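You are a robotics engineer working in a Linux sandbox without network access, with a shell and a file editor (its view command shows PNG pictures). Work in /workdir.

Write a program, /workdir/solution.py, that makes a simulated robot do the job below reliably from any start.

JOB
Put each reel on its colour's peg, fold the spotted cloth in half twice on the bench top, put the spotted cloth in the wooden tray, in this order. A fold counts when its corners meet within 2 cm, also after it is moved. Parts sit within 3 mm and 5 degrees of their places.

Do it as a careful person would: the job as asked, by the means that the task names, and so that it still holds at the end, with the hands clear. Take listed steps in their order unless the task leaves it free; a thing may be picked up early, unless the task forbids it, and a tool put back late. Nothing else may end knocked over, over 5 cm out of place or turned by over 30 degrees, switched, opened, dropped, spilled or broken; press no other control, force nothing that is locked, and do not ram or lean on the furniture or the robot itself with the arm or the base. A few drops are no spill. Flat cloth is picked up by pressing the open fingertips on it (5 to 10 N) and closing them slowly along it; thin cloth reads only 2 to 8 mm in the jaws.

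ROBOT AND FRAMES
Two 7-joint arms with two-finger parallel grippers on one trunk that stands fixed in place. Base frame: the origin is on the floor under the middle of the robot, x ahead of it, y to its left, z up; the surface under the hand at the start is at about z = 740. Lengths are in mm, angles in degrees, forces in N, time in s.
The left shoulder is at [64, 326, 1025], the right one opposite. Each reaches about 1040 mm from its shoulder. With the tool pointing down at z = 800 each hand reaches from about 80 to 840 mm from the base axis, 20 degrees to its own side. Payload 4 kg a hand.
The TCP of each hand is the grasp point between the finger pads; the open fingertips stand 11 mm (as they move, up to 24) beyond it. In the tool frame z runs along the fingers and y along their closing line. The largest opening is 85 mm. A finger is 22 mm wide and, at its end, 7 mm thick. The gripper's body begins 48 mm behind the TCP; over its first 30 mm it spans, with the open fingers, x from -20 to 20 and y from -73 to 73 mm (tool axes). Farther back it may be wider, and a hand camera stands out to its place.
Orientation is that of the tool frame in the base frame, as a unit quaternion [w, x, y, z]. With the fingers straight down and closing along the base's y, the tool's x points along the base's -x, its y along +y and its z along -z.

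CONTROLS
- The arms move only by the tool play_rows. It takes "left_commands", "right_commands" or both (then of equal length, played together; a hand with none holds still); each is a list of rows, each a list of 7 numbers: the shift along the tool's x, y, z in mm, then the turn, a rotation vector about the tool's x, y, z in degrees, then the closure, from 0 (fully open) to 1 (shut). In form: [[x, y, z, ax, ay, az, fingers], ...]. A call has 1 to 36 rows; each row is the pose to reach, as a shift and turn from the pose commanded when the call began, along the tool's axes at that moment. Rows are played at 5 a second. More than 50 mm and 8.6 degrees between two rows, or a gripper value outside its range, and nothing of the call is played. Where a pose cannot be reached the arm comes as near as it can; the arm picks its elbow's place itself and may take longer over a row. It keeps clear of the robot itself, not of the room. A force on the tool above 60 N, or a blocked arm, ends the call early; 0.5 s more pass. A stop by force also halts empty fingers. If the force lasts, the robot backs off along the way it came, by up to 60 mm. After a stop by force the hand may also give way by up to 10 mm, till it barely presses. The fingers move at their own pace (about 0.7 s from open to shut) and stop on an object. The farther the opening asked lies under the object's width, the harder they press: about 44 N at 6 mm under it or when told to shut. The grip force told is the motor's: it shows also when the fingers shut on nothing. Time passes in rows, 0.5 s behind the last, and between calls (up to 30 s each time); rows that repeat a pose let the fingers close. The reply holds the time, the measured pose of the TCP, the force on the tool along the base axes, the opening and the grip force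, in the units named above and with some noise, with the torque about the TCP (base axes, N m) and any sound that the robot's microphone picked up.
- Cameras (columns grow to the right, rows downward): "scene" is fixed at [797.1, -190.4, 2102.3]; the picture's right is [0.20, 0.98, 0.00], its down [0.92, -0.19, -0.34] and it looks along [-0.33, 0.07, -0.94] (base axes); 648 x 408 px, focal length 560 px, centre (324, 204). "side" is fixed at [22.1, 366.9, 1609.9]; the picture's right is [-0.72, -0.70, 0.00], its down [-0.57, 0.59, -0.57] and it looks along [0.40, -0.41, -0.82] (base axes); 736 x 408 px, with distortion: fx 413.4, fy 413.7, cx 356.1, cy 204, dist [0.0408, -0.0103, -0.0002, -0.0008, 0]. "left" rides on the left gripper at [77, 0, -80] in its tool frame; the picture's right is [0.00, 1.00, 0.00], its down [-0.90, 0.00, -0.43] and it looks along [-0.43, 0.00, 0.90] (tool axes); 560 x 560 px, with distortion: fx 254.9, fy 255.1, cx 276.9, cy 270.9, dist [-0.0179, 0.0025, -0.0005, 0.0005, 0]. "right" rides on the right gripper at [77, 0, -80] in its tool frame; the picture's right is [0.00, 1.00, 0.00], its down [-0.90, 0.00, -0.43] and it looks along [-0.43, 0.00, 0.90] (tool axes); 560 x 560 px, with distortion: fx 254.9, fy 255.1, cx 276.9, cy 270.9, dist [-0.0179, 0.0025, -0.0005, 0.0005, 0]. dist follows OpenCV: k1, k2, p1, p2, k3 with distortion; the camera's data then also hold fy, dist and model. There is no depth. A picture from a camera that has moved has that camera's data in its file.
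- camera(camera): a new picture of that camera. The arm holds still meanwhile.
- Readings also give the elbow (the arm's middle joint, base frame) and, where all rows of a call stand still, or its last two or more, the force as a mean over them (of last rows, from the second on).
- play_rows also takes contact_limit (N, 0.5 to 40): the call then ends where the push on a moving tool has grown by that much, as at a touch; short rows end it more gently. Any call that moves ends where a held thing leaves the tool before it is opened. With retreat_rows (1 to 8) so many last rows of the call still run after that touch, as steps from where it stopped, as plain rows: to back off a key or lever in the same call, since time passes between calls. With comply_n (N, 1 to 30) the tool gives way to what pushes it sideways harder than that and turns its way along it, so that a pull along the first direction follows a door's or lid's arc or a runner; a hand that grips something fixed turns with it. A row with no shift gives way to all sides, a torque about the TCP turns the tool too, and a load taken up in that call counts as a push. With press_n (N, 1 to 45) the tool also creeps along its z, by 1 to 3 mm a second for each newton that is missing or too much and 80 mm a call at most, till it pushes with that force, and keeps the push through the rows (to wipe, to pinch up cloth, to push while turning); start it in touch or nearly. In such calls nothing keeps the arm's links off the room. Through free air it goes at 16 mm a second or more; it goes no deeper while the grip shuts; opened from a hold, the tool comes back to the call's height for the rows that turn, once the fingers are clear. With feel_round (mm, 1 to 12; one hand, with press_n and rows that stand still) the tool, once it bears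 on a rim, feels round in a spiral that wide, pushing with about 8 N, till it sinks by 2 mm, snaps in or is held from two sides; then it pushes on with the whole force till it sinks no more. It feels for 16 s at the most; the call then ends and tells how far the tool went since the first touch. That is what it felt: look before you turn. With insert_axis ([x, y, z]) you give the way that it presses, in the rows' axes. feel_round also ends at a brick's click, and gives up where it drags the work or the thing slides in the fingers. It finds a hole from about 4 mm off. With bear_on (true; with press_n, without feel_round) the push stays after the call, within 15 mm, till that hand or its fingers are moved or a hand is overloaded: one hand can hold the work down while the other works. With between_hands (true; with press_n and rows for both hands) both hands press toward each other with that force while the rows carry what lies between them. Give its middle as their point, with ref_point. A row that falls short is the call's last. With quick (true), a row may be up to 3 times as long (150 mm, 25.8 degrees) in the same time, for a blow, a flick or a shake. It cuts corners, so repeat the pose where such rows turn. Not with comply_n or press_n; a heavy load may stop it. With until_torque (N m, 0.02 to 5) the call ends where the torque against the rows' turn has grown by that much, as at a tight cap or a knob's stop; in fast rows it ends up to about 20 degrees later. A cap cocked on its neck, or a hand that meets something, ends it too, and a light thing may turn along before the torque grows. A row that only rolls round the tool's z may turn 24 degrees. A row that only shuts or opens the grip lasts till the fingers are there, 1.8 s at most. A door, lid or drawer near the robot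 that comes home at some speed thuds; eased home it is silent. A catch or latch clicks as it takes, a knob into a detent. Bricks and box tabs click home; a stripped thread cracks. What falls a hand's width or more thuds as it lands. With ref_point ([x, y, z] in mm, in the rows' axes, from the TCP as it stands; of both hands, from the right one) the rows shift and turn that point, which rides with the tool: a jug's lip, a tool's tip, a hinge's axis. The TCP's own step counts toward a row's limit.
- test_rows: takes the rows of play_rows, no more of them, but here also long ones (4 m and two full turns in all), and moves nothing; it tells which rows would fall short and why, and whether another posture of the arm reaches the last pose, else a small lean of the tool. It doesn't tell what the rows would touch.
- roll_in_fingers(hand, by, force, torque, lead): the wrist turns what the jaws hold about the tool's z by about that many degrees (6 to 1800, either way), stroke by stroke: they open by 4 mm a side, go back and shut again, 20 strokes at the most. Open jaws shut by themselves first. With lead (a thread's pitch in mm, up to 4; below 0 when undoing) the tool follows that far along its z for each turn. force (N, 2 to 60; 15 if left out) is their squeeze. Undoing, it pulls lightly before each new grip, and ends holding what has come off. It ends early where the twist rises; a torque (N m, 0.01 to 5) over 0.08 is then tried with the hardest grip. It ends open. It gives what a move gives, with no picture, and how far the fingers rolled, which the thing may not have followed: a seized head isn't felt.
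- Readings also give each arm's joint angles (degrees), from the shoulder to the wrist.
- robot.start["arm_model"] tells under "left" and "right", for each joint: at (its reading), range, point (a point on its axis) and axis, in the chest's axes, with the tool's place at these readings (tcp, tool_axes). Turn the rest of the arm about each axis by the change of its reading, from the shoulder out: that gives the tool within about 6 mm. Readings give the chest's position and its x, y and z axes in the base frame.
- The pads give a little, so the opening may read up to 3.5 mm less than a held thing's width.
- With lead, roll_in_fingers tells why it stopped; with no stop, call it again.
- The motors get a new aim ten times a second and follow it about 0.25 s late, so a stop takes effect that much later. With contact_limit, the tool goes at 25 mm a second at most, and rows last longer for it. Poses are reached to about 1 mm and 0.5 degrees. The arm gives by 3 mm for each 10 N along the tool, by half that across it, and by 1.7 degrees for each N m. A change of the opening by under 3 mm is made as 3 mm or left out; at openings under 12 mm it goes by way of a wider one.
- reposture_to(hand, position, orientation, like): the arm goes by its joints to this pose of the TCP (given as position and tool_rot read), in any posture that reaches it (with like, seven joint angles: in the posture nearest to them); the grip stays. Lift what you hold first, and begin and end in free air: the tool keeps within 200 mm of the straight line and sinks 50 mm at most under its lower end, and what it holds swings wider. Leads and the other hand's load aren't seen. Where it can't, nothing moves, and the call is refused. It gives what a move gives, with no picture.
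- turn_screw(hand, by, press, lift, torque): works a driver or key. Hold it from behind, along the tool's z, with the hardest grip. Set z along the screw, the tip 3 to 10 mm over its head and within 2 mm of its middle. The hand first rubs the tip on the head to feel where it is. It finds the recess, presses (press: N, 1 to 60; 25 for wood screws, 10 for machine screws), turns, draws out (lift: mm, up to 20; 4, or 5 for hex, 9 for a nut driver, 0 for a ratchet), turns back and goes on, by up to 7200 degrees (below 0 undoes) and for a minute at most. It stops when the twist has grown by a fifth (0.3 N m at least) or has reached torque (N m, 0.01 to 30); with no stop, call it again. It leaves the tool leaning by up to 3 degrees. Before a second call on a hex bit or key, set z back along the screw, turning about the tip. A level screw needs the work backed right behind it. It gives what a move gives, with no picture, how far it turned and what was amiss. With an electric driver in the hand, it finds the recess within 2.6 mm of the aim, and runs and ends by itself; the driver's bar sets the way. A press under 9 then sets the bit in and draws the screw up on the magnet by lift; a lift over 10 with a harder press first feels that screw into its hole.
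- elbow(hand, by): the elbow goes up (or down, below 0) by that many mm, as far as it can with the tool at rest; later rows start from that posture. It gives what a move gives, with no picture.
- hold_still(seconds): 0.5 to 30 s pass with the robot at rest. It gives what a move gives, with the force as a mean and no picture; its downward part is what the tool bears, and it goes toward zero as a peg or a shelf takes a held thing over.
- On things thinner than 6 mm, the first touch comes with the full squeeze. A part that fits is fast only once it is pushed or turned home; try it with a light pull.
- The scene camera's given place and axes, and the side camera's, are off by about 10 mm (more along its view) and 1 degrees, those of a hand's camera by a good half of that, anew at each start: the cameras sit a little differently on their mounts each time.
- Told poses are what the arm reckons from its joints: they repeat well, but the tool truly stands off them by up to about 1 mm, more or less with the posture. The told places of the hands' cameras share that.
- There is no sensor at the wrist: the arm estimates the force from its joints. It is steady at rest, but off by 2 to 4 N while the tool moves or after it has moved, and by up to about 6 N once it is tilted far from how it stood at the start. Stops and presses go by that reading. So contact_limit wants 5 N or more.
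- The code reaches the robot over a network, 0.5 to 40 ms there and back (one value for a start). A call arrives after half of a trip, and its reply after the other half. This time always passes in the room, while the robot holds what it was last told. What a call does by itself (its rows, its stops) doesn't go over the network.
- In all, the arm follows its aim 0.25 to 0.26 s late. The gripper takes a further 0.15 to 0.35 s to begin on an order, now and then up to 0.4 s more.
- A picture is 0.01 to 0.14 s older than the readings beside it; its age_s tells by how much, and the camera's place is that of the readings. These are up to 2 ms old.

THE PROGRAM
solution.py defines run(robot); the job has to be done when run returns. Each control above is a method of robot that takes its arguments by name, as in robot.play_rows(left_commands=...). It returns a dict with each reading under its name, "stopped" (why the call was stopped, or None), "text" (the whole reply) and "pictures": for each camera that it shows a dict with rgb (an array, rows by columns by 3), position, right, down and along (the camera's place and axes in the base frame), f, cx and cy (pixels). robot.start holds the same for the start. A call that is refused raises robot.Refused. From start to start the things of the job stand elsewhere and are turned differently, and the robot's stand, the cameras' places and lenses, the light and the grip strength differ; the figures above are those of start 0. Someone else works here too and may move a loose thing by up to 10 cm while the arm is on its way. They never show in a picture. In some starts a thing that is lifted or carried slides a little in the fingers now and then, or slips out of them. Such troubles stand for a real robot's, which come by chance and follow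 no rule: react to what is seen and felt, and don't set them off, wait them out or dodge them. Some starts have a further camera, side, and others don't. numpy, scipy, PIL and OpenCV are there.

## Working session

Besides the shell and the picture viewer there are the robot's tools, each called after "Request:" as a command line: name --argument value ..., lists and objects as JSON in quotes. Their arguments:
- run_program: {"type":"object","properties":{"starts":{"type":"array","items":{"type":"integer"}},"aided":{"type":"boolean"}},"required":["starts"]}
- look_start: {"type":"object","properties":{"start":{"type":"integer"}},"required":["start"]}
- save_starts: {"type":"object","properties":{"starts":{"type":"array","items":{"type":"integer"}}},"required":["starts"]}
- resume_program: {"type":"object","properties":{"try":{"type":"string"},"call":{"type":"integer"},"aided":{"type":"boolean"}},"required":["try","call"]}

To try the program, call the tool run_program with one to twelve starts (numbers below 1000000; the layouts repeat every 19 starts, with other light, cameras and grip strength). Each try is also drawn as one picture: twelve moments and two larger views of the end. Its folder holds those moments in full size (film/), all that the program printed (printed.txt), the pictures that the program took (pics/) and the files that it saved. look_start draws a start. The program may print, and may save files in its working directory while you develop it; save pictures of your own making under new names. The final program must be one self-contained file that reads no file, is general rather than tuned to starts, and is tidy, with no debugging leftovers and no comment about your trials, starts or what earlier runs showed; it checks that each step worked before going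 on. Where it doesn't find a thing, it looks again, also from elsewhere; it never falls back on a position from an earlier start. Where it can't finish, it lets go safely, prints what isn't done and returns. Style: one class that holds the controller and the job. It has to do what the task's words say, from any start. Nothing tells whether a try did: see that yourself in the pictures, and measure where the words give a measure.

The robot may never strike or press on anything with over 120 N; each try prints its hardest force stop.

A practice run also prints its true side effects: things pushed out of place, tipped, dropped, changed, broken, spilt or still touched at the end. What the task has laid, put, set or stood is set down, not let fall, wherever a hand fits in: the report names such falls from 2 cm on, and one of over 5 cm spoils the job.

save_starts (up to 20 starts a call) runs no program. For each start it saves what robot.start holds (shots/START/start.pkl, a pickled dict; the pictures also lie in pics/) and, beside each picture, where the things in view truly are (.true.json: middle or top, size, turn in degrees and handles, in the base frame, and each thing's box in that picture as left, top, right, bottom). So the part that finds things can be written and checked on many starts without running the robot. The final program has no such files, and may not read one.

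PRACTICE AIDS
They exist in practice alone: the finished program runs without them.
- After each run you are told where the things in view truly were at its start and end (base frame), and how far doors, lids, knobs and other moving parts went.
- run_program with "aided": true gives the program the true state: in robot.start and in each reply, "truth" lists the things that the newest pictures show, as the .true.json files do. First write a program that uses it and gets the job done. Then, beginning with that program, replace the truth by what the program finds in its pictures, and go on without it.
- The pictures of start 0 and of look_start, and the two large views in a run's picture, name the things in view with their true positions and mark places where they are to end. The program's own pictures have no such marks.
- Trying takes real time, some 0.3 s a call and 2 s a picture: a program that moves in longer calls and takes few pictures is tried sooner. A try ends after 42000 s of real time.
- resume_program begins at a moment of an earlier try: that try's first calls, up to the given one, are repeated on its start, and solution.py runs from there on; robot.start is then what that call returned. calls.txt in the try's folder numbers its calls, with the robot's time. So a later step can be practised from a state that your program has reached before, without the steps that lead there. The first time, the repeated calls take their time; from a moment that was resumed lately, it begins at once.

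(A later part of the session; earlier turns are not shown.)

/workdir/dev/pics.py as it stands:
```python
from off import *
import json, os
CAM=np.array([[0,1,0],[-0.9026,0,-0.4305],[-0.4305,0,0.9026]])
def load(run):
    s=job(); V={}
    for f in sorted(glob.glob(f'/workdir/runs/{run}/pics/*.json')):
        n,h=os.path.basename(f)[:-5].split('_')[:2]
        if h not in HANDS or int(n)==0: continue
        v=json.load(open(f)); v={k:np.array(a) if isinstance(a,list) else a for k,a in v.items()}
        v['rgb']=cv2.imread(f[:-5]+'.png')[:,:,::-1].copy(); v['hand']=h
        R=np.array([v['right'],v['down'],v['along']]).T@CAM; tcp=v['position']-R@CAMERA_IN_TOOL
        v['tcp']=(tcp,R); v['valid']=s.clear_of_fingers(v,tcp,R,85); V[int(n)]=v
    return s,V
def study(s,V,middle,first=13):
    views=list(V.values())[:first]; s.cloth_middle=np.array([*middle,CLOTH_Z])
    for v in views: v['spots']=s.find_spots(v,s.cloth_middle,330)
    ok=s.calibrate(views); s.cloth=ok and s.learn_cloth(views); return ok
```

```bash
cd /workdir; cat src/f_reels.py src/h_main.py
```

```text
    # ------------------------------------------------------------------ the reels

    def seat(self, colour):
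        """The middle of a reel that sits on its peg."""
        return self.stand.place + self.stand.turn.apply([(COLOURS.index(colour) - 2) * PEG_PITCH, 0, REEL_LENGTH / 2])

    def views_around(self, point, height):
        return self.look_down("left", point, height, (270, 180, 90), 14)

    def locate_stand(self):
        for offset in ((-30, 300), (0, 450), (150, 300), (-150, 300), (0, -400)):
            middle = self.cloth_middle + [*offset, 0]
            self.stand = self.find_stand(self.look_down("left", middle, 330, (240, 120), 5), middle)
            if self.stand:
                return
        raise self.Trouble("the reel stand is nowhere to be seen")

    def is_seated(self, colour, views):
        shape = reel_shape(colour)
        reel = self.fit(shape[shape[:, 2] > 5], views, self.seat(colour), self.stand.turn, [1, 1, 0.5, 0, 0, 0], 4)
        return reel.fit > 0.4 and np.linalg.norm(reel.place - self.seat(colour)) < 5

    def survey_stand(self):
        """Note the stand's pose and which reels sit on their pegs. Gives the views."""
        views = self.views_around(self.stand.place + 55 * Y, 250)
        self.seated = [colour for colour in COLOURS if self.is_seated(colour, views)]
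        if not self.seated:
            self.stand = self.find_stand(views, self.stand.place) or self.stand
        empty = [colour for colour in COLOURS if colour not in self.seated]
        if len(empty) > 2:
            self.stand = self.fit(stand_shape(empty), views, self.stand.place, self.stand.turn, [2, 2, 2, 4, 1, 1], 16)
        return views

    def survey_reels(self):
        """Note where the reels are that don't sit on their pegs."""
        views = [self.without_stand(view) for view in self.survey_stand()]
        self.reels = {colour: self.find_reel(colour, views, self.stand.place + 70 * Y, 260)
                      for colour in COLOURS if colour not in self.seated}

    def clearance(self, target, ignored=None):
        """How far the gripper at a pose keeps from the bench, the board, the pegs and the reels."""
        points = target[:3] + hand_surface(target[6]) @ attitude(*target[3:6]).T
        local = self.stand.turn.inv().apply(points - self.stand.place)
        over_board = np.all(np.abs(points[:, :2] - self.stand.place[:2] - [0, 40]) < [145, 90], axis=1)
        gaps = [4 + points[:, 2] - np.where(over_board, BOARD_Z, BENCH_Z),
                np.linalg.norm((np.abs(local - [0, 0, -7]) - [120, 20, 7]).clip(0), axis=1)]
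        bodies = [(reel.place, reel.turn, REEL_RADIUS) for c, reel in self.reels.items() if reel and c != ignored]
        bodies += [(self.seat(c), self.stand.turn, REEL_RADIUS if c in self.seated else 4) for c in COLOURS]
        for place, turn, radius in bodies:
            local = turn.inv().apply(points - place)
            gaps.append(np.hypot((np.linalg.norm(local[:, :2], axis=1) - radius).clip(0),
                                 (np.abs(local[:, 2]) - REEL_LENGTH / 2).clip(0)))
        return min(gap.min() for gap in gaps)

    def comfortable(self, hand, target):
        """Whether the arm is neither cramped nor stretched at a pose and above it."""
        lengths = [np.linalg.norm(self.stretch(hand, moved(target, Z * z))) for z in (0, 90)]
        return 268 < min(lengths) and max(lengths) < 720

    def best_pose(self, choices, ignored=None):
        """Of (pose, drawback) pairs, the left hand's reachable pose with the best clearance less drawback."""
        rated = []
        for target, drawback in choices:
            room = self.comfortable("left", target) and self.clearance(target, ignored)
            if room > 1:
                rated.append((drawback - min(room, 12), target))
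        for _, target in sorted(rated, key=lambda pair: pair[0])[:8]:
            if self.can_reach({"left": [moved(target, Z * 90), target]}):
                return target
        raise self.Trouble("no room for the hand")

    def grip_for(self, colour):
        """A standing reel is taken by its top, a lying one aslant so that it can be turned upright."""
        reel = self.reels[colour]
        axis = reel.turn.apply(Z)
        if abs(axis[2]) > 0.75:
            yaws = range(-20, 300, 10) if axis[2] > 0.99 else (bearing(axis) + np.array([70, 90, 270, 290])) % 360
            choices = [(pose(reel.place + 16 * axis, yaw, pitch, opening=46), abs(yaw - 180) / 60 + abs(pitch) / 4)
                       for yaw in yaws for pitch in (0, -12, 12, -24, 24)]
        else:
            yaws = (bearing(axis) + np.array([0, 180]) + 40) % 360 - 40
            choices = [(corner_pose(reel.place - depth * Z - 6 * np.sign(pitch) * heading(yaw), yaw, pitch, 44),
                        drawback + 2 * (11 - depth))
                       for yaw in yaws for pitch, drawback in ((32, 0), (-50, 2), (24, 4), (-42, 6))
                       for depth in (11, 4)]
        return self.best_pose(choices, colour)

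    def hover(self, target):
        """Take the left hand above a pose, at a height that clears the reels."""
        self.rise("left")
        self.go({"left": pose(at_height(target, CARRY_Z), *target[3:])})

    def reach_for(self, colour):
        """Go above a reel and give its grip. If a close look doesn't find it there, look for it from all sides."""
        for _ in range(2):
            grip, reel = self.grip_for(colour), self.reels[colour]
            self.hover(moved(grip, opening=FULL_OPENING))
            view = self.without_stand(self.look_from("left", moved(grip, Z * 48, FULL_OPENING)))
            again = self.fit(reel_shape(colour), [view], reel.place, reel.turn, [2, 2, 0, 0, 0, 0], 8)
            if again.fit > 0.3 and np.linalg.norm(again.place - reel.place) < 4:
                return grip
            self.note("again", colour)
            views = [self.without_stand(view) for view in self.views_around(reel.place, 210)]
            self.reels[colour] = self.find_reel(colour, views, reel.place, 150)
            if not self.reels[colour]:
                break
        raise self.Trouble(f"the {colour} reel is not where it was seen")

    def descend(self, grip):
        """Lower the left hand gently to a grip; raise if it meets something on the way."""
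        self.go({"left": moved(grip, Z * 42)}, settle=2)
        if self.play({"left": grip}, step=6, contact_limit=10):
            raise self.Trouble("the hand met something on its way down")

    def pick(self, colour):
        """Grip a reel, and note its place and axis in the tool's frame."""
        grip = self.reach_for(colour)
        reel = self.reels[colour]
        self.descend(grip)
        self.go({"left": moved(grip, opening=24)}, settle=1)
        if not self.holds_reel():
            raise self.Trouble(f"the {colour} reel was missed")
        tcp, axes = self.measured("left")
        self.held = (reel.place - tcp) @ axes * [1, 0, 1], unit(reel.turn.apply(Z) @ axes * [1, 0, 1])

    def holds_reel(self):
        return 25.5 < self.width("left") < 33

    def upright_pose(self, middle, yaw, opening=24):
        """The hand's pose that holds the reel upright with its middle at a point."""
        offset, axis = self.held
        pitch = np.clip(wrap(np.degrees(np.arctan2(axis[0], axis[2])), 180), -54, 34)
        return pose(middle - attitude(yaw, pitch) @ offset, yaw, pitch, opening=opening)

    def carry_reel(self, target):
        self.rise("left")
        self.go({"left": [pose(at_height(target, CARRY_Z), *target[3:]), target]}, settle=1)
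        if not self.holds_reel():
            raise self.Trouble("the reel slipped out of the fingers")

    def release(self, opening=44):
        start = self.here("left")
        self.go({"left": moved(start, opening=opening)}, settle=1)
        self.go({"left": moved(start, Z * 45, opening)}, step=15)

    def free_places(self, colour, z):
        """Places on the bench, beyond the board, that the hand reaches and no other reel is near."""
        others = [reel.place for c, reel in self.reels.items() if reel and c != colour]
        places = [at_height(self.stand.place + [x, y, 0], z) for x, y in product(range(-90, 151, 60), (165, 215))]
        return [place for place in places if self.comfortable("left", pose(place + 16 * Z))
                and all(np.linalg.norm(other - place) > 62 for other in others)]

    def stand_up(self, colour):
        """Stand the held reel on a free place of the bench."""
        here, z = self.here("left"), BENCH_Z + REEL_LENGTH / 2
        choices = [(self.upright_pose(place, yaw, 44), np.linalg.norm(place - here[:3]) / 200 + abs(yaw - here[3]) / 60)
                   for place in self.free_places(colour, z) for yaw in range(-20, 300, 20)]
        target = moved(self.best_pose(choices, colour), opening=24)
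        self.carry_reel(moved(target, Z * 16))
        self.play({"left": moved(target, Z * -8)}, step=2, contact_limit=6)
        tcp, axes = self.measured("left")
        self.release()
        self.reels[colour] = Part(at_height(tcp + axes @ self.held[0], z), Rotation.identity(), 0, 0)

    def lay_clear(self, colour):
        """Take a lying reel by its ends, and lay it down where the fingers have room at its sides."""
        reel = self.reels[colour]
        yaws = (bearing(reel.turn.apply(Z)) + np.array([90, 270]) + 40) % 360 - 40
        grip = self.best_pose([(tip_pose(reel.place - 5 * Z, yaw, opening=54), 0) for yaw in yaws], colour)
        choices = [(tip_pose(place - 5 * Z, 180, opening=54), np.linalg.norm(place - reel.place) / 200)
                   for place in self.free_places(colour, BENCH_Z + REEL_RADIUS) if place[1] > self.stand.place[1] + 200]
        target = moved(self.best_pose(choices, colour), opening=35)
        self.hover(grip)
        self.descend(grip)
        self.go({"left": moved(grip, opening=35)}, settle=1)
        self.hover(target)
        self.go({"left": moved(target, Z * 16)})
        self.play({"left": moved(target, Z * -6)}, step=2, contact_limit=6)
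        self.release(54)

    def set_on_peg(self, colour):
        """Lower the held reel onto its peg. Where it meets the peg's tip, lift it and try a little to the side."""
        row = bearing(self.stand.turn.apply(X))
        choices = [(self.upright_pose(self.seat(colour), (row + yaw + 40) % 360 - 40, 40), abs(yaw - 180) / 60)
                   for yaw in (0, 20, 140, 160, 180, 200, 220)]
        target = moved(self.best_pose(choices, colour), opening=24)
        self.carry_reel(moved(target, Z * (PEG_LENGTH + 5)))
        self.note("carried", colour, self.held)
        for shift in PEG_SEARCH:
            trial = moved(target, attitude(target[3]) @ [shift.real, shift.imag, 0])
            self.go({"left": pose(at_height(trial, self.here("left")[2]), *trial[3:])}, settle=1)
            stop = self.play({"left": moved(trial, Z * -7)}, step=2.5, contact_limit=6)
            if not stop or not self.holds_reel():
                break
            if self.here("left")[2] < target[2] + PEG_LENGTH / 2:
                self.note("inserted", colour, (PEG_SEARCH.index(shift), self.here("left")[:3] - target[:3]))
                self.release(40)
                self.seated.append(colour)
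                del self.reels[colour]
                return
            self.go({"left": moved(self.here("left"), Z * 4)})
        raise self.Trouble(f"the {colour} reel does not go onto its peg")

    def put_reel(self, colour):
        try:
            self.pick(colour)
            if abs(self.reels[colour].turn.apply(Z)[2]) > 0.99:
                self.set_on_peg(colour)
            else:
                self.stand_up(colour)
        except self.Trouble:
            if self.aim["left"][6] < 30 and self.holds_reel():
                self.stand_up(colour)
            raise

    def right_stand(self):
        """Take a stand that lies on its side by its middle peg, and turn it up onto the place where its base was."""
        axis = self.stand.turn.apply(Z)
        peg, base = self.stand.place + 18 * axis, self.stand.place - 14 * axis
        yaw = (bearing(axis) + 220) % 360 - 40
        grip = corner_pose(peg - 8 * Z - 3 * heading(yaw), yaw, 34, opening=22)
        self.hover(grip)
        self.descend(grip)
        self.go({"left": moved(grip, opening=0)}, settle=1)
        tcp, axes = self.measured("left")
        way = []
        for angle in np.radians(np.linspace(0, 88, 9)):
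            height = BOARD_Z + 10 + 20 * np.cos(angle) + 32 * np.sin(angle)
            point = at_height(peg + (base - peg) * np.sin(angle), height)
            pitch = grip[4] - np.degrees(angle)
            way.append(pose(point - attitude(yaw, pitch) @ ((peg - tcp) @ axes), yaw, pitch, opening=0))
        self.go({"left": way}, step=6, turn=5)
        self.play({"left": moved(way[-1], Z * -14)}, step=2, contact_limit=6)
        self.release(22)

    def nudge_stand(self):
        """Push a stand that rides on a rail of its frame toward its low side, so that it drops in."""
        row, axis = self.stand.turn.apply([X, Z])
        push = across(row) * np.sign(across(row) @ axis)
        start = tip_pose(at_height(self.stand.place - 38 * push, BOARD_Z + 9), bearing(push) % 360, opening=70)
        self.hover(start)
        self.descend(start)
        self.play({"left": moved(start, 17 * push)}, step=2, contact_limit=10)
        self.go({"left": moved(start, Z * 60)}, step=15)

    def square_stand(self):
        """Grip the base of a stand that lies level on the rails of its frame, and feel round till it drops in."""
        grip = tip_pose(at_height(self.stand.place, BOARD_Z + 12), 180, opening=58)
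        self.hover(grip)
        self.descend(grip)
        self.go({"left": moved(grip, opening=33)}, least=4, settle=2)
        self.play({"left": self.here("left")}, least=4, press_n=8, feel_round=6)
        self.release(58)

    def draw_cloth_clear(self):
        """Slide the cloth along its diagonal, away from the stand."""
        corner = min(self.cloth.corners, key=lambda corner: np.linalg.norm(corner - self.stand.place))
        way = unit(self.cloth_middle - corner)
        start = tip_pose(at_height(self.cloth_middle + 130 * way, BENCH_Z), bearing(way), opening=60)
        self.park("left")
        self.go({"right": moved(start, Z * 120)})
        self.touch_down({"right": start})
        self.play({"right": moved(self.here("right"), 48 * way)}, step=4, press_n=7)
        self.go({"right": moved(self.here("right"), Z * 100)}, step=20)
        self.park("right")

    def seat_stand(self):
        """A stand that is out of its frame is put back, once the cloth is out from under it."""
        for attempt in range(5):
            self.survey_stand()
            lean = np.degrees(np.arccos(self.stand.turn.apply(Z)[2]))
            self.note("lean", lean)
            if lean < 4 and (attempt == 0 or self.stand.place[2] < DISC_Z + 2.5):
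                return
            try:
                if attempt == 0:
                    self.draw_cloth_clear()
                elif lean > 45:
                    self.right_stand()
                elif lean > 4:
                    self.nudge_stand()
                else:
                    self.square_stand()
            except self.Trouble as trouble:
                print(f"Trying again: {trouble}.")

    def put_reels(self):
        """Go round the loose reels till all are seated. One that stays lying is moved to a better place."""
        turns = dict.fromkeys(COLOURS, 0)
        for _ in range(14):
            try:
                self.survey_reels()
                if not self.reels:
                    return
                found = [colour for colour, reel in self.reels.items() if reel] or self.search_reels()
                for colour in sorted(found, key=lambda colour: (turns[colour], self.reels[colour].place[1])):
                    turns[colour] += 1
                    if turns[colour] % 3 == 0 and abs(self.reels[colour].turn.apply(Z)[2]) < 0.3:
                        self.lay_clear(colour)
                    else:
                        self.put_reel(colour)
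            except self.Trouble as trouble:
                print(f"Trying again: {trouble}.")
        raise self.Trouble("not all reels are on their pegs")

    def search_reels(self):
        """Look farther afield for reels that were not seen around the stand. Gives the colours found."""
        for offset in ((0, 220), (0, -150), (220, 50), (-100, 50), (0, -350)):
            middle = self.stand.place + [*offset, 0]
            views = [self.without_stand(view) for view in self.views_around(middle, 230)]
            self.reels = {colour: self.find_reel(colour, views, middle, 200) for colour in self.reels}
            if any(self.reels.values()):
                return [colour for colour, reel in self.reels.items() if reel]
        raise self.Trouble(f"the {' and '.join(self.reels)} reel is nowhere to be seen")

    # ------------------------------------------------------------------ the whole job

    def fold_cloth(self):
        for _ in range(4):
            try:
                self.park("left")
                self.pinch_middle_line()
                return self.fold_again(self.fold_once())
            except self.Trouble as trouble:
                print(f"Trying again: {trouble}.")
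                self.set_down()
        raise self.Trouble("the cloth could not be folded")

    def place_reels(self):
        self.study_cloth()
        self.locate_stand()
        self.seat_stand()
        self.put_reels()

    def work(self):
        steps = [("the reels on their pegs", self.place_reels), ("the cloth folded twice", self.fold_cloth),
                 ("the cloth in the tray", self.lay_in_tray)]
        try:
            while steps:
                steps[0][1]()
                del steps[0]
        except (self.Trouble, self.robot.Refused) as trouble:
            self.set_down()
            print(f"Stopped: {trouble}. Not done: {', '.join(name for name, _ in steps)}.")
        else:
            print("Done.")


def run(robot):
    Job(robot).work()
```

```bash
cd /workdir; cat src/g_cloth.py
```

```text
    # ------------------------------------------------------------------ handling the cloth

    def board_edge(self):
        """The y of the reel board's edge on the cloth's side."""
        return self.stand.place[1] - 45

    def locate_tray(self):
        for offset in ((0, -600), (100, -500), (-60, -720), (250, -650)):
            middle = self.stand.place + [*offset, 0]
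            self.tray = self.find_tray(self.look_down("right", middle, 400, (-90, -180)), middle)
            if self.tray:
                return
        raise self.Trouble("the tray is nowhere to be seen")

    def top_layer(self, views, z, half=330):
        """The spots in view, and the flat cloth laid so that its own spots cover them."""
        seen = max((self.find_spots(view, self.cloth_middle, half, z) for view in views), key=len)
        match = match_spots(self.cloth.spots, seen)
        if not match:
            raise self.Trouble("the cloth's spots are not recognised")
        return seen[match[3]], Cloth(*(carried(points, *match[:2]) for points in self.cloth))

    def leaning(self, hand, point, yaw):
        """The pose with the shut fingertips at a point, leaning toward the shoulder as far as the reach asks.

        The left hand always leans to its own side, to keep its wrist clear of the right arm. The right hand leans
        back instead, since leaning to its side would roll the crease over.
        """
        least, sideways = (25, 28) if hand == "left" else (0, 0)
        poses = [tip_pose(point, yaw, max(lean - sideways, 0), -min(lean, sideways), 0) for lean in range(least, 60)]
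        return next((p for p in poses if np.linalg.norm(self.stretch(hand, p)) < 700), poses[-1])

    def room_ahead(self, hand, target):
        """How far a pose has to move ahead so that the wrist just keeps clear of the shoulder."""
        x, y, z = self.stretch(hand, target)
        return np.sqrt(max(264.0 ** 2 - y * y - z * z, 0)) - x

    def touch_down(self, grips):
        self.go({hand: moved(grip, Z * 22) for hand, grip in grips.items()}, settle=1)
        self.go({hand: moved(grip, Z * 4) for hand, grip in grips.items()}, step=6)
        self.play({hand: self.here(hand) for hand in grips}, least=6, press_n=7)

    def approach(self, spots, grips, z):
        """Go above poses that go with these spots, and correct the poses by a close look."""
        self.go({hand: [self.within_reach(hand, pose(at_height(grip, CARRY_Z + 15), *grip[3:6])),
                        moved(grip, Z * 60, FULL_OPENING)] for hand, grip in grips.items()}, settle=2)
        corrected = {}
        for hand, grip in grips.items():
            match = match_spots(spots, self.find_spots(self.snap(hand), grip, 150, z), least=6)
            place = carried(grip[:3], *match[:2]) if match else np.inf
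            self.note("close", hand, place - grip[:3], match)
            if np.linalg.norm(place - grip[:3]) > 15:
                raise self.Trouble("the cloth is not where it was")
            corrected[hand] = pose(place, *grip[3:])
        return corrected

    def pinch(self, grips, drift=(0, 0, 0)):
        """Pinch the cloth up; the hands drift by so much while they shut."""
        self.touch_down(grips)
        self.play({hand: moved(self.here(hand), drift, 0) for hand in grips}, least=5, press_n=7)
        for _ in range(3):
            self.go({hand: moved(self.here(hand), Z * 2, 0) for hand in grips}, settle=3)
            if min(self.state[hand + "_grip_force"] for hand in grips) > 9:
                break
        self.check_hold(grips)

    def check_hold(self, hands):
        self.note("hold", [self.width(hand) for hand in hands])
        if min(map(self.width, hands)) < 0.35:
            raise self.Trouble("the cloth is not in the fingers")

    def let_go(self, hand, opening, shift):
        """Open a little and draw the fingers off the crease."""
        self.go({hand: moved(self.aim[hand], opening=opening)}, settle=1)
        self.go({hand: moved(self.aim[hand], shift)}, step=11)
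        self.go({hand: self.within_reach(hand, moved(self.aim[hand], Z * 80))})

    def set_down(self):
        """Lower whatever the hands hold, open them and take them up."""
        shut = [hand for hand in HANDS if self.aim[hand][6] < 30 and self.width(hand) > 0.35]
        if shut:
            drop = min(self.here(hand)[2] for hand in shut) - BENCH_Z - 45
            self.play({hand: moved(self.here(hand), -Z * max(drop, 0)) for hand in shut}, step=10, contact_limit=10)
            self.play({hand: moved(self.here(hand), opening=self.width(hand) + 20) for hand in shut}, settle=1)
        for hand in HANDS:
            here = self.here(hand)
            if here[2] < CARRY_Z or hand in shut:
                back = moved(here, -40 * attitude(*here[3:6])[:, 2])
                self.play({hand: [back, self.within_reach(hand, moved(back, Z * 80))]}, step=15)

    # ------------------------------------------------------------------ the first fold

    def carry_ridge(self, way, half, **options):
        """Carry the cloth's middle line, held at both ends, through (middle, yaw) pairs."""
        self.go({hand: [self.leaning(hand, point - SIDE[hand] * half * heading(yaw), yaw) for point, yaw in way]
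                 for hand in HANDS}, **options)
        self.note("ridge")
        self.check_hold(HANDS)

    def pinch_middle_line(self):
        spots, cloth = self.top_layer(self.look_down("right", self.cloth_middle, 330, (-110, -20)), CLOTH_Z)
        middle, ahead = at_height(cloth.corners.mean(0), BENCH_Z), unit(cloth.corners[3] - cloth.corners[0])
        self.cloth_middle = middle
        self.note("spread", np.ptp(spots @ across(ahead)))
        if np.ptp(spots @ across(ahead)) < 210:
            raise self.Trouble("the cloth does not lie open")
        middle = middle - RIDGE_ASIDE * across(ahead)
        ends = [edge_point(cloth.outline, middle, way) - RIDGE_INSET * way for way in (-ahead, ahead)]
        grips = {hand: tip_pose(end, bearing(ahead), opening=RIDGE_OPENING) for hand, end in zip(HANDS, ends)}
        self.pinch(self.approach(cloth.spots, grips, CLOTH_Z))

    def fold_once(self):
        """Lift the cloth by the ends of its middle line and lay it down, the crease on the left.

        The left hand keeps hold of the crease's near end, whose place on the bench is given.
        """
        near, far = (at_height(self.here(hand), BENCH_Z) for hand in HANDS)
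        middle, half, yaw = (near + far) / 2, np.linalg.norm(far - near) / 2, bearing(far - near)
        length, top = FIRST_LAY[0][-1], FIRST_LAY[1][0]
        end = np.array([max(self.stand.place[0] - 15, 490), self.board_edge() - 65, BENCH_Z])
        start = end - length * Y
        self.carry_ridge([(middle + Z * z, yaw) for z in (40, top)], half, step=18)
        self.carry_ridge([(middle + (start - middle) * t + Z * (top + 12 * min(1, 3 * t)), yaw * (1 - t))
                          for t in np.linspace(0.2, 1, 5)], half, step=25, settle=3)
        self.carry_ridge([(start + Y * d + Z * np.interp(d, *FIRST_LAY), 0) for d in np.linspace(0, length, 22)],
                         half, step=30)
        self.let_go("right", 16, Z * 32 + Y * 15)
        held = self.slide_strip(end - half * X)
        self.cloth_middle = held + [half, -PACKET_HALF[1], 0]
        _, top = self.top_layer(self.look_down("right", self.cloth_middle, 260, (-100,)), LAYER_Z[1], 220)
        # The lower layer's corners lie where the top layer's would, mirrored in the crease.
        gaps = (top.corners[[0, 3], 1] + top.corners[[1, 2], 1]) - 2 * (held[1] + RIDGE_OPENING / 2)
        self.note("fold1", gaps)
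        if np.abs(gaps).max() > WORST_GAP:
            raise self.Trouble("the corners of the first fold do not meet")
        return held

    def slide_strip(self, held):
        """Press on the strip and slide it ahead till the right arm has room at its near hem. Gives the held end."""
        needs = [self.room_ahead("right", clamp_pose(held + point - 8 * Y)) for point in CLAMP_WAY]
        shift = max(490 - held[0], *needs) * X
        self.touch_down({"right": corner_pose(held + STRIP_PRESS, 0, 12, 70)})
        self.go({"left": self.leaning("left", held + shift + 11 * Z, 0), "right": moved(self.here("right"), shift)},
                step=16)
        self.go({"right": moved(self.here("right"), Z * 60)}, step=20)
        self.check_hold(["left"])
        return held + shift

    # ------------------------------------------------------------------ the second fold

    def tent_corner(self, held):
        """Where the corners lie that end the raised hem."""
        for shift in (0, 30, 60):
            view = self.look_from("right", pose(held + [20 + shift, -200, 130 + shift], -100, -22, 15))
            spots = self.find_spots(view, held + [40, -90, 0], 130, LAYER_Z[1])
            self.note("tent", view, held)
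            if len(spots):
                outline = self.outline(view, spots, LAYER_Z[1], 65)
                corner = self.corner_of(outline, held + TENT_CORNER, np.array([X, Y]))
                if corner is not None and np.linalg.norm(corner - held - TENT_CORNER) < 35:
                    return at_height(corner, BENCH_Z)
        return held + TENT_CORNER

    def clamp_hem(self, held):
        """Raise the near hem by the held end of the crease, run a finger under it to the corners, and clamp both.

        Gives the clamp's place on the bench.
        """
        tent = [tip_pose(held + t * np.array([0, -5, TENT_HEIGHT]), 0, 0, -45 * t, 0) for t in (0.3, 0.6, 1)]
        self.go({"left": tent}, step=15, settle=3)
        self.check_hold(["left"])
        for attempts_left in (2, 1, 0):
            shift = self.tent_corner(held) - held - TENT_CORNER
            self.note("shift", held, shift)
            points = [held + point + shift * share for point, share in zip(CLAMP_WAY, (0.5, 0.5, 0.5, 1))]
            way = [clamp_pose(point) for point in points]
            self.go({"right": way[:2]}, settle=2)
            self.go({"right": way[2]}, step=11, settle=1)
            self.go({"right": way[3]}, step=11, settle=1)
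            self.go({"right": clamp_pose(points[3] + [2, -2, 3], opening=0)}, least=6, settle=4)
            self.note("clamped")
            if self.width("right") > TWO_LAYERS or not attempts_left:
                break
            self.go({"right": way[3]}, least=3, settle=2)
            self.go({"right": [clamp_pose(points[3] - 55 * X), moved(way[0], Z * 50)]}, step=11)
        self.check_hold(HANDS)
        return at_height(points[3], BENCH_Z)

    def hem_poses(self, point, slope, opening=0):
        """Both hands' poses that hold the hem along y, the clamp's tips at a point, the cloth sloping down ahead."""
        crease = point + HEM_SPAN * Y - HEM_BACK * attitude(0, 90 - slope)[:, 2]
        pitch, roll, skew = (np.interp(point[2] - BENCH_Z, (14, 70, 125), angles) for angles in HEM_ANGLES)
        return {"left": tip_pose(crease, 0, pitch, roll, opening),
                "right": tip_pose(point, -90, skew, 90 - slope, opening)}

    def hem_paths(self, origin, way):
        poses = [self.hem_poses(origin + X * ahead + Z * height, slope) for ahead, height, slope in way]
        return {hand: np.array([pair[hand] for pair in poses]) for hand in HANDS}

    def carry_hem(self, origin, way, **options):
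        self.go(self.hem_paths(origin, way), **options)
        self.check_hold(HANDS)

    def lift_hem(self, origin):
        """Lift the hem till the strip hangs. On the way the clamp leans as its wrist needs it to."""
        for lean in (-25, -35, -45, -12, 0, 15):
            paths = self.hem_paths(origin, HEM_LIFT)
            paths["right"][:-1, 4] += lean
            if self.can_reach(paths, 20, 7):
                break
        self.note("lean2", lean)
        self.go(paths, step=20)
        self.check_hold(HANDS)

    def fold_again(self, held):
        """Hang the strip from its near hem, lay its lower half down, and bring the hem back onto the other one."""
        self.lift_hem(self.clamp_hem(held))
        start = np.array([max(self.stand.place[0] - 110, 400), self.board_edge() - 230, BENCH_Z])
        start += X * max(0, self.room_ahead("right", self.hem_poses(start + [60, -10, 40], 52)["right"]))
        self.carry_hem(start, [(0, 292, 70)], step=25, settle=4)
        self.note("hang", start)
        self.carry_hem(start, SECOND_DRAG, step=25, settle=2)
        self.cloth_middle = start + [130, 50, 0]
        _, lower = self.top_layer([self.snap("right")], LAYER_Z[1], 100)
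        self.note("drag", start, lower)
        goal = at_height(lower.corners[3] + LOWER_MIDDLE, BENCH_Z) - CLAMPED_CORNER
        self.carry_hem(goal, SECOND_LAY[:2], step=18)
        self.carry_hem(goal, SECOND_LAY[2:], step=10, settle=2)
        self.cloth_middle = goal + [70, 45, 0]
        slope, opening, back, up = RELEASE
        self.go(self.hem_poses(goal + Z * 14, slope))
        self.go(self.hem_poses(goal + Z * 16, slope, opening), settle=1)
        self.go({"left": moved(self.aim["left"], -45 * attitude(*self.aim["left"][3:6])[:, 2]),
                 "right": moved(self.aim["right"], [-back, 0, up])}, step=10)
        self.go({hand: moved(self.aim[hand], [10, SIDE[hand] * 30, 100]) for hand in HANDS})
        self.park("left")
        gap = flat(self.look_at_packet().corner - lower.corners[3])
        self.note("gap", gap)
        if np.linalg.norm(gap) > WORST_GAP:
            raise self.Trouble("the corners of the second fold do not meet")

    # ------------------------------------------------------------------ into the tray

    def look_at_packet(self):
        """Find the twice folded cloth by the spots of its top quarter."""
        spots, top = self.top_layer(self.look_down("right", self.cloth_middle, 240, (-90, -180)), LAYER_Z[2], 240)
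        ahead = heading(bearing(top.corners[2] - top.corners[1]) + CREASE_SKEW)
        axes = np.array([ahead, across(ahead)])
        tip = at_height(top.corners.mean(0), BENCH_Z) - TIP_ROUNDING @ axes
        self.cloth_middle = tip - PACKET_HALF @ axes
        self.note("packet", spots, ahead)
        return Packet(spots, tip, ahead, top.corners[1])

    def slide_packet(self, packet, middle, inward):
        """Press on the packet, turn its crease to face inward and slide it to a place. Its layers move as one."""
        start = tip_pose(self.cloth_middle + 5 * Z, bearing(packet.ahead) - 90, opening=76)
        self.touch_down(self.approach(packet.spots, {"right": start}, LAYER_Z[2]))
        start = self.here("right")
        end = pose(at_height(middle, start[2]), bearing(inward) - 90, opening=76)
        stop = self.play({"right": [pose((start[:3] + end[:3]) / 2, *end[3:]), end]}, step=12, turn=5, press_n=7)
        self.go({"right": moved(self.here("right"), Z * 40)}, step=15)
        self.cloth_middle = at_height(self.here("right"), BENCH_Z)
        if stop:
            raise self.Trouble(f"the cloth does not slide ({stop})")

    def tip_grip(self, tip, ahead):
        """The left hand's pose that pinches the packet's folded tip."""
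        outward = unit(ahead + across(ahead))
        middle = tip + (TIP_OPENING / 2 - TIP_DEPTH) * outward + 3 * Z
        return tip_pose(middle, bearing(outward) + 270, 0, -7, TIP_OPENING)

    def packet_station(self, inward):
        """Where the packet is taken up: in line with the tray, clear of the board, and in both hands' reach."""
        y = self.board_edge() - 125
        x = self.tray.place[0] + (y - self.tray.place[1]) * inward[0] / inward[1]
        station = np.array([max(x, self.stand.place[0] - 85, 350), y, BENCH_Z])
        tip = PACKET_HALF @ np.array([inward, across(inward)])
        while station[0] > 350 and np.linalg.norm(self.stretch("left", self.tip_grip(station + tip, inward))) > 695:
            station -= 5 * X
        return station

    def clamp_packet(self, packet):
        """Raise the packet by its folded tip, clamp all its layers at the last crease, and let the tip go."""
        spots, tip, ahead, _ = packet
        grip, outward = self.tip_grip(tip, ahead), unit(ahead + across(ahead))
        pinched = tip - TIP_DEPTH * outward
        self.park("right")
        self.pinch(self.approach(spots, {"left": grip}, LAYER_Z[2]), -outward * TIP_OPENING / 2)
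        self.go({"left": tip_pose(pinched + TIP_HEIGHT * Z, grip[3], 18, 5, 0)}, step=12, settle=2)
        self.check_hold(["left"])
        self.locate_tray()
        nose, angles = tip - PACKET_HALF[1] * across(ahead) + 12 * Z, NOSE_ATTITUDE + [bearing(ahead), 0, 0]
        way = [clamp_pose(nose + out * ahead + up * Z, angles, NOSE_OPENING) for out, up in NOSE_WAY]
        self.go({"right": way[:2]}, settle=2)
        self.note("snap", ahead)
        self.go({"right": way[2]}, step=11, settle=1)
        self.note("snap", ahead)
        self.go({"right": clamp_pose(nose + NOSE_WAY[2][0] * ahead + 4 * Z, angles, 0)}, least=7, settle=4)
        self.note("nose", ahead)
        if FOUR_LAYERS[0] < self.width("right") < FOUR_LAYERS[1]:
            self.go({"left": tip_pose(pinched + 48 * Z, grip[3], 18, 0, 0)}, step=10)
            self.let_go("left", 24, 40 * Z + 10 * outward)
            self.park("left")
            return
        self.go({"right": way[2]}, least=4, settle=2)
        self.go({"right": way[1::-1]}, step=15)
        self.go({"left": tip_pose(tip + 14 * Z, grip[3], 0, -15, 0)}, step=10)
        self.let_go("left", 24, 30 * Z + 20 * outward)
        raise self.Trouble("the clamp did not take the cloth's crease cleanly")

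    def trail_packet(self):
        """Trail the packet behind the clamp, over the rim, into the tray."""
        inward = self.tray.turn.apply(-Y)
        goal = at_height(self.tray.place, BENCH_Z) + NOSE_IN_TRAY @ np.array([inward, across(inward)])
        point, axes = self.measured("right")
        start = at_height(point + FINGER_REACH[1][0] * axes[:, 2], BENCH_Z)
        length, yaw = (goal - start) @ inward, bearing(inward) - 90
        way = []
        for left in np.linspace(length - 20, 0, 20):
            aside = (start - goal + length * inward) * np.interp(left, (200, length), (0, 1))
            roll = np.interp(left, (0, 110), (NOSE_ROLL, NOSE_ATTITUDE[2]))
            way.append(tip_pose(goal - left * inward + aside + Z * np.interp(left, *OVER_RIM), yaw, 0, roll, 0))
        for part in (way[:8], way[8:15], way[15:]):
            self.go({"right": part}, step=18)
            self.note("trail", inward)
            self.cloth_middle = at_height(self.here("right"), BENCH_Z) - PACKET_HALF[0] * inward
            self.check_hold(["right"])
        self.let_go("right", 22, 34 * Z + 26 * inward)

    def lay_in_tray(self):
        for _ in range(8):
            try:
                self.park("left")
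                self.locate_tray()
                packet, inward = self.look_at_packet(), self.tray.turn.apply(-Y)
                offset = self.tray.turn.inv().apply(self.cloth_middle - self.tray.place)[:2]
                self.note("local", offset)
                if np.abs(offset).max() < 60:
                    return
                station = self.packet_station(inward)
                if np.linalg.norm(station - self.cloth_middle) > 20 or packet.ahead @ inward < 0.99:
                    self.slide_packet(packet, station, inward)
                else:
                    self.clamp_packet(packet)
                    self.trail_packet()
            except self.Trouble as trouble:
                print(f"Trying again: {trouble}.")
                self.set_down()
        raise self.Trouble("the cloth is not in the tray")
```

```bash
cd /workdir; tail -40 runs/114_start138/calls.txt | cut -c1-260
```

```text
203 267.1 s play_rows
204 267.1 s test_rows
205 268.8 s play_rows
206 268.8 s test_rows
207 271.7 s play_rows
208 271.7 s camera
209 271.7 s test_rows
210 275.3 s play_rows
211 275.3 s camera
212 276.2 s play_rows
213 276.9 s play_rows
214 276.9 s test_rows
215 278.0 s play_rows
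216 278.0 s test_rows
217 279.1 s play_rows
218 279.1 s camera
219 279.1 s test_rows
220 282.6 s play_rows
221 282.6 s camera
222 283.6 s play_rows
223 284.3 s play_rows
224 284.3 s test_rows
225 285.4 s play_rows
226 285.4 s test_rows
227 286.5 s play_rows
228 286.5 s camera
229 286.6 s test_rows
230 290.1 s play_rows
231 290.1 s camera
232 291.0 s play_rows
233 291.7 s play_rows
234 291.7 s test_rows
235 292.8 s play_rows
236 292.8 s test_rows
237 293.9 s play_rows
238 293.9 s camera
239 293.9 s test_rows
240 297.4 s play_rows
241 297.4 s camera
242 298.4 s play_rows
```

View /workdir/runs/114_start138/film.png

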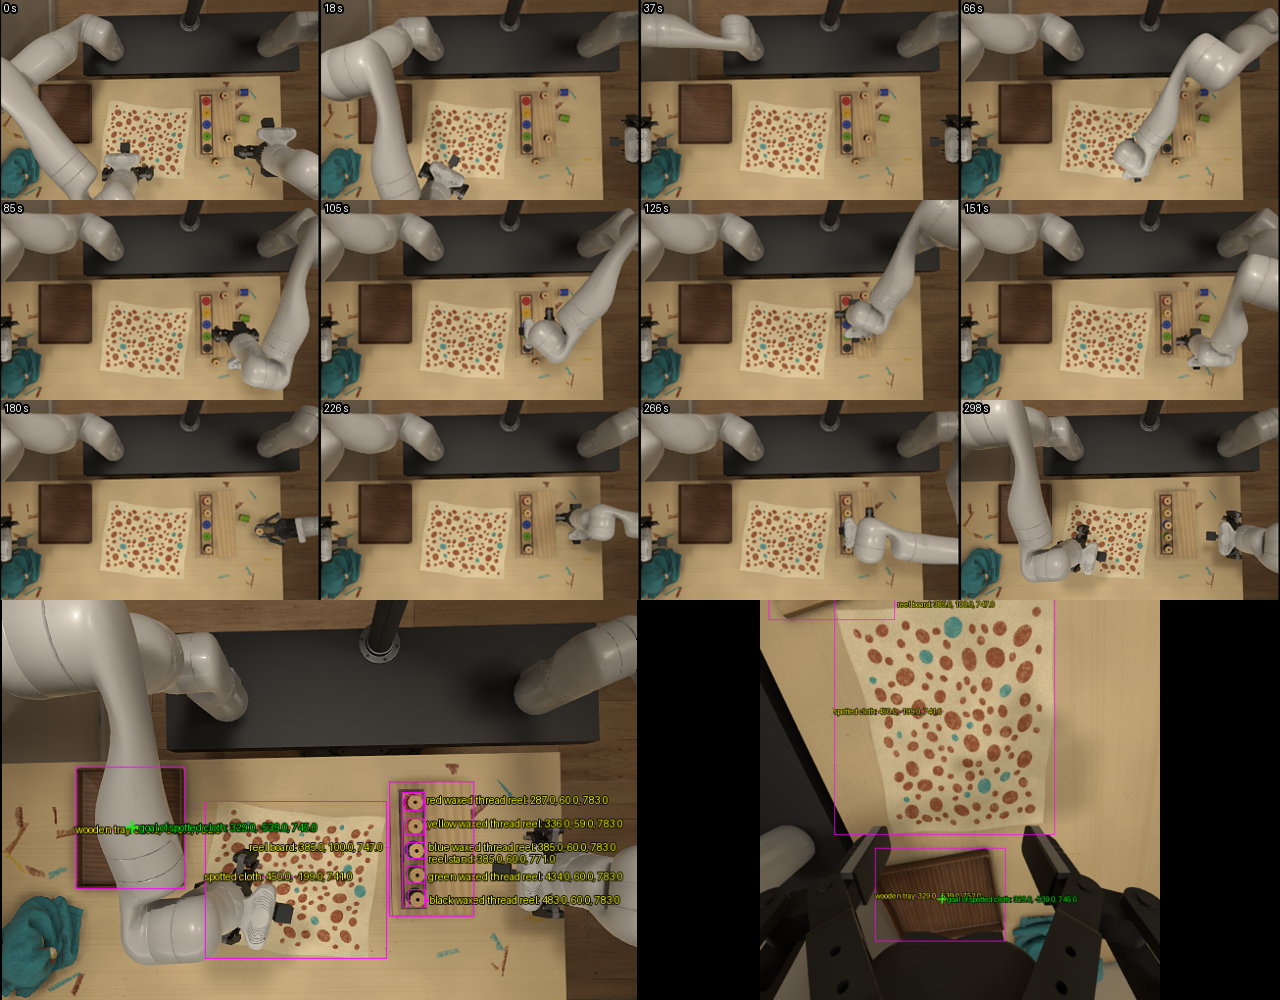

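```bash
cd /workdir; cat mk.sh; cat src/x_w.py 2>/dev/null | head -150; cat dev/emb2.py
```

```text
#!/bin/bash
# usage: mk.sh experiment [extra python]
cd /workdir; cat src/*.py dev/dbg.py dev/lib.py dev/$1.py > solution.py; echo "$2" >> solution.py; python3 -m py_compile solution.py
import sys; sys.path.insert(0,'/workdir/dev')
from pics import *
run=sys.argv[1]; mid,stand,tray=map(eval,sys.argv[2:5])
s,V=load(run); study(s,V,mid); c=[np.array(a) for a in s.cloth]; c[1]=c[1][::2]
print('EMB =',dict(mount={h:np.round(m,3).tolist() for h,m in s.mount.items()},cloth=[np.round(a,1).tolist() for a in c],stand=[*stand,763],tray=[*tray,765]))
```

```bash
cd /workdir; cat dev/x_w.py; cat dev/dbg.py | head -120; cat dev/pics.py
```

```text
class W(Dbg):
    def gap(s, turn=0):
        C = truth(s)[0]; g = max(np.linalg.norm(a - b) for a, b in combinations(C, 2))
        return f"G{g:.0f}{I(carried(C[[0, 2, 3]] - C[1], np.exp(-1j * np.radians(turn)), 0)[:, :2])}"
    def note(s, tag, *a):
        p = lambda *t: print(*t, end=' ')
        if tag == 'hold': s.ws.append(min(a[0]))
        if tag == 'tent': s.log[-1]['tag'] = tag; s.log[-1]['held'] = a[1]
        if tag == 'shift': C = truth(s)[0]; p('T' + I((C[0] - a[0] - TENT_CORNER)[:2]) + I(a[1][:2]))
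        if tag == 'lean2' and a[0] != -25: p('lean', a[0])
        if tag == 'lean' and (a[0] > 4 or s.stand.place[2] > DISC_Z + 2): p('S', round(a[0]), round(s.stand.place[2] - DISC_Z, 1))
        if tag == 'fold1': C = truth(s)[0]; p('F1' + I((C[[1, 2]] - C[[0, 3]])[:, :2]) + '~' + I(a[0]))
        if tag == 'drag': C = truth(s)[0]; p('e' + I((C[[2, 3]] - a[1].corners[3])[:, :2]))
        if tag == 'packet':
            s.np = getattr(s, 'np', 0) + 1
            p(len(a[0]))
            if s.np == 1: p(s.gap(bearing(a[1])))
        if tag == 'ridge' and globals().get('RIDGE'): C = truth(s)[0]; print('R', I(C), I(s.here('left')[:3]), I(s.here('right')[:6])); s.snap('right'); s.snap('left')
        if tag in ('clamped', 'hang', 'drag', 'shift') and globals().get('STAGES'): C = truth(s)[0]; p('|' + tag, I(C[1] - C[0]), I(C[2] - C[3]))
        if tag == 'again': p('A' + a[0])
        if tag == 'gap': p('~' + I(-a[0][:2]))
        if tag == 'snap' and globals().get('RES'): s.snap('right')
        if tag == 'nose': s.snap('right'); p('N', s.width('left'), s.width('right'))
        if tag == 'clamped': p('C', s.width('right'))
        if tag == 'spread' and a[0] < 280: p('spread', round(a[0]))
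        if tag == 'local' and abs(a[0][1]) < 150: p('L' + I(a[0]), s.gap())
        if tag == 'trail' and globals().get('RES'): s.snap('right'); p(s.gap(bearing(a[0])))
    def unwind(s, h):
        if s.cloth: print('U' + h[0], end=' ')
        Job.unwind(s, h)
    def put_reels(s):
        if globals().get('REELS', 0): Job.put_reels(s)
    def set_down(s):
        import sys, traceback; e = sys.exc_info()[1]
        if e: print([f.name + str(f.lineno) for f in traceback.extract_tb(e.__traceback__)[1:-1]], str(e)[:90], [l[:200] for l in s.state['text'].split('\n') if 'reach' in l])
        if globals().get('HALT', 1) and 'not where' not in str(e): raise SystemExit
        Job.set_down(s)
def run(robot):
    s = W(robot); s.ws = []
    if 'VARIANTS' in globals():
        key = round(float(np.dot(robot.start['pictures']['scene']['position'], [1, 3, 7])), 1)
        v = VARIANTS[KEYS.get(key, 0) % len(VARIANTS)]; print(str(v).replace("'", '').replace(' ', ''), end=' '); globals().update(v)
    try:
        if globals().get('RES'):
            s.aim['left'] = pose([0,0,0], 90, opening=s.width('left')); s.aim['right'] = pose([0,0,0], -90, opening=s.width('right'))
            for h in HANDS: s.aim[h] = s.here(h)
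            restore(s); exec(RES)
        else: s.work()
    except SystemExit: pass
    finally: s.dump(); print('wmin', min(s.ws, default=0))
import pickle, time
np.set_printoptions(precision=1, suppress=True, linewidth=200)
class Dbg(Job):
    "logs pictures and compares with the truth"
    def __init__(s, robot):
        if 'arm_model' not in robot.start: robot.start['arm_model'] = {h: {'point': [0, [60, 330 * SIDE[h], 0]]} for h in HANDS}
        super().__init__(robot); s.T = {}; s.log = []; s.take(robot.start)
    def take(s, r):
        s.now = {t['name'].replace(' waxed thread reel', ''): t for t in r.get('truth') or []}; s.T.update(s.now)
    def snap(s, hand):
        r = s.robot.camera(camera=hand); s.take(r)
        view = dict(r["pictures"][hand], hand=hand); view["valid"] = s.clear_of_fingers(view, *s.measured(hand), s.width(hand))
        s.log.append(dict({k: v for k, v in view.items() if k != 'valid'}, rgb=cv2.imencode('.png', view['rgb'])[1], truth=s.now, tcp=s.measured(hand), width=s.width(hand), clock=s.state['clock']))
        return view
    def play(s, paths, **k):
        stop = Job.play(s, paths, **k); import sys
        s.__dict__.setdefault('trace', []).append((sys._getframe(2).f_code.co_name, {h: (s.here(h), s.state[h + '_joint angles'], s.width(h)) for h in HANDS}, stop, s.state['clock']))
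        return stop
    def dump(s):
        pickle.dump(dict(trace=s.__dict__.get('trace'), log=s.log, mount=s.mount, cloth=tuple(getattr(s, 'cloth', None) or ())), open('log.pkl', 'wb'))
    def err(s, c, part):
        if part is None: return 'NONE'
        if c not in s.T: return str(part.place)
        return f"{part.place - s.T[c]['centre']} {np.degrees(np.arccos(min(1,abs(part.turn.apply(Z)[2])))):.0f}/{s.T[c]['tilt']} {part.fit:.2f}"
from off import *
import json, os
CAM=np.array([[0,1,0],[-0.9026,0,-0.4305],[-0.4305,0,0.9026]])
def load(run):
    s=job(); V={}
    for f in sorted(glob.glob(f'/workdir/runs/{run}/pics/*.json')):
        n,h=os.path.basename(f)[:-5].split('_')[:2]
        if h not in HANDS or int(n)==0: continue
        v=json.load(open(f)); v={k:np.array(a) if isinstance(a,list) else a for k,a in v.items()}
        v['rgb']=cv2.imread(f[:-5]+'.png')[:,:,::-1].copy(); v['hand']=h
        R=np.array([v['right'],v['down'],v['along']]).T@CAM; tcp=v['position']-R@CAMERA_IN_TOOL
        v['tcp']=(tcp,R); v['valid']=s.clear_of_fingers(v,tcp,R,85); V[int(n)]=v
    return s,V
def study(s,V,middle,first=13):
    views=list(V.values())[:first]; s.cloth_middle=np.array([*middle,CLOTH_Z])
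    for v in views: v['spots']=s.find_spots(v,s.cloth_middle,330)
    ok=s.calibrate(views); s.cloth=ok and s.learn_cloth(views); return ok
```

```bash
cd /workdir; sed -i 's/def study(s,V,middle,first=13)/def study(s,V,middle,first=15)/' dev/pics.py; cp solution.py /tmp/final114.py
python3 dev/emb2.py 114_start138 450,-199 385,60 329,-539 > /tmp/emb; ./mk.sh x_w "REELS=1; RES='''
print(s.state['text'][:1500])
print(s.here('left'), s.here('right'))
try: s.pinch_middle_line()
except s.Trouble as t: print(t); print(s.state['text'][:2000]); print(s.aim, s.here('left'), s.here('right'))
'''" && cat /tmp/emb >> solution.py; grep -n "def restore" -A14 dev/lib.py
```

```text
34:def restore(s):
35-    s.mount = {h: np.array(m) for h, m in EMB['mount'].items()}; s.cloth = Cloth(*map(np.array, EMB['cloth'])); s.reels = {}
36-    s.stand = Part(np.array(EMB['stand']), Rotation.identity(), 0, 0); s.tray = Part(np.array(EMB['tray']), Rotation.identity(), 0, 0)
37-    s.take(s.robot.camera(camera='scene')); s.cloth_middle = np.array(s.T['spotted cloth']['centre'])
```

Request:
resume_program --try "114_start138" --call 205 --aided true

```text
start 138: the program ran to its end; ended at 276 s after 8 calls; force stops 0; side effects: none; picture: runs/115_start138/film.png
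truly, at the start (base frame, mm): red waxed thread reel middle [266.0, 134.0, 769.0], turned -95.0 degrees; yellow waxed thread reel middle [543.0, 94.0, 760.0], turned 155.0 degrees; blue waxed thread reel middle [252.0, 218.0, 755.0], turned -180.0 degrees; green waxed thread reel middle [361.0, 220.0, 754.0], turned -11.0 degrees; black waxed thread reel middle [444.0, 145.0, 769.0], turned -90.0 degrees; spotted cloth middle [450.0, -199.0, 741.0], its own corners [[318.0, 7.0, 741.0], [276.0, -354.0, 741.0], [573.0, -397.0, 741.0], [615.0, -37.0, 742.0]], 100% lying open; bench top top [585.0, -255.0, 740.0], turned -90.0 degrees; sewing tray top [329.0, -539.0, 745.0], turned -91.0 degrees; reel stand middle [385.0, 60.0, 771.0], turned -90.0 degrees; reel board middle [385.0, 100.0, 747.0], turned -90.0 degrees
truly, at the end (base frame, mm): red waxed thread reel middle [287.0, 60.0, 783.0], turned -95.0 degrees; yellow waxed thread reel middle [336.0, 59.0, 783.0], turned 156.0 degrees; blue waxed thread reel middle [385.0, 60.0, 783.0], turned -171.0 degrees; green waxed thread reel middle [434.0, 60.0, 783.0], turned -5.0 degrees; black waxed thread reel middle [483.0, 60.0, 783.0], turned -98.0 degrees; spotted cloth middle [450.0, -199.0, 741.0], its own corners [[318.0, 7.0, 741.0], [276.0, -354.0, 741.0], [573.0, -397.0, 741.0], [615.0, -37.0, 742.0]], 100% lying open; bench top top [585.0, -255.0, 740.0], turned -90.0 degrees; sewing tray top [329.0, -539.0, 745.0], turned -91.0 degrees; reel board middle [385.0, 100.0, 747.0], turned -90.0 degrees; reel stand middle [385.0, 60.0, 771.0], turned -90.0 degrees; wooden tray middle [329.0, -539.0, 752.0], turned -91.0 degrees
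clock: 268.8
left_position: [400.0, 225.4, 989.1]
left_tool_rot: [-0.001, -0.707, 0.707, -0.002]
left_force: [0.3, -1.8, -0.3]
left_mean force: [0.03, -1.32, -0.11]
left_ft_torque: [0.35, -0.04, 0.07]
left_width: 85.3
left_grip_force: 0.2
left_joint angles: [-23.0, 73.7, -125.5, 105.2, -118.0, -117.4, 175.5]
left_elbow: [424.1, 501.9, 1148.2]
right_position: [399.4, -616.7, 988.9]
right_tool_rot: [-0.001, 0.707, 0.707, 0.001]
right_force: [-0.8, 0.1, -0.8]
right_mean force: [-0.59, -0.05, -0.69]
right_ft_torque: [0.03, -0.14, -0.04]
right_width: 85.3
right_grip_force: 0.2
right_joint angles: [-32.1, 21.3, 11.7, 91.1, -4.6, 68.1, 134.7]
right_elbow: [187.9, -417.1, 1416.0]
left joints allow a turn about the tool's z of: [0.0, -360.0]
chest position: [0.2, -0.0, 1024.8]
chest axes: [[1.0, 0.0, 0.0], [0.0, 1.0, 0.0], [0.0, 0.0, 1.0]]
[400.  225.4 989.1  90.   -0.2  -0.1  85.3] [ 399.4 -616.7  988.9  -90.    -0.2    0.    85.3]
a move ended early (out of reach)
clock: 276.1
left_position: [396.5, 215.9, 985.9]
left_tool_rot: [-0.001, -0.696, 0.718, -0.001]
left_force: [-0.8, -0.1, 1.9]
left_ft_torque: [-0.13, 0.0, 0.0]
left_width: 85.3
left_grip_force: 0.2
left_joint angles: [-21.3, 74.1, -125.4, 105.7, -117.8, -117.4, 175.4]
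left_elbow: [430.1, 491.0, 1145.1]
left hand out of reach, approached as far as the arm can: row 1 (row 1: joint 6, 7 at its end (1 is at the shoulder); short by 18.0 mm and 5.0 degrees)
right_position: [517.7, -221.8, 973.1]
right_tool_rot: [-0.055, 0.167, 0.984, 0.008]
right_force: [-0.2, -0.2, 0.4]
right_ft_torque: [0.1, -0.2, 0.0]
right_width: 85.3
right_grip_force: 0.1
right_joint angles: [0.6, 30.7, -17.2, 80.8, 5.3, 75.1, 143.1]
right_elbow: [273.0, -333.0, 1388.2]
left joints allow a turn about the tool's z of: [0.0, -360.0]
right joints allow a turn about the tool's z of: [360.0, -80.0]
chest position: [0.2, -0.0, 1024.8]
chest axes: [[1.0, 0.0, 0.0], [0.0, 1.0, 0.0], [0.0, 0.0, 1.0]]
{'left': array([ 321.3, -176. ,  822.3,   -8.3,    0. ,    0. ,   85. ]), 'right': array([ 587.6, -214.9,  822.3,   -8.3,    0. ,    0. ,   85. ])} [396.5 215.9 985.9  88.2  -0.2  -0.   85. ] [ 517.7 -221.8  973.1  -19.3   -6.4   -0.2   85. ]
wmin 0
```

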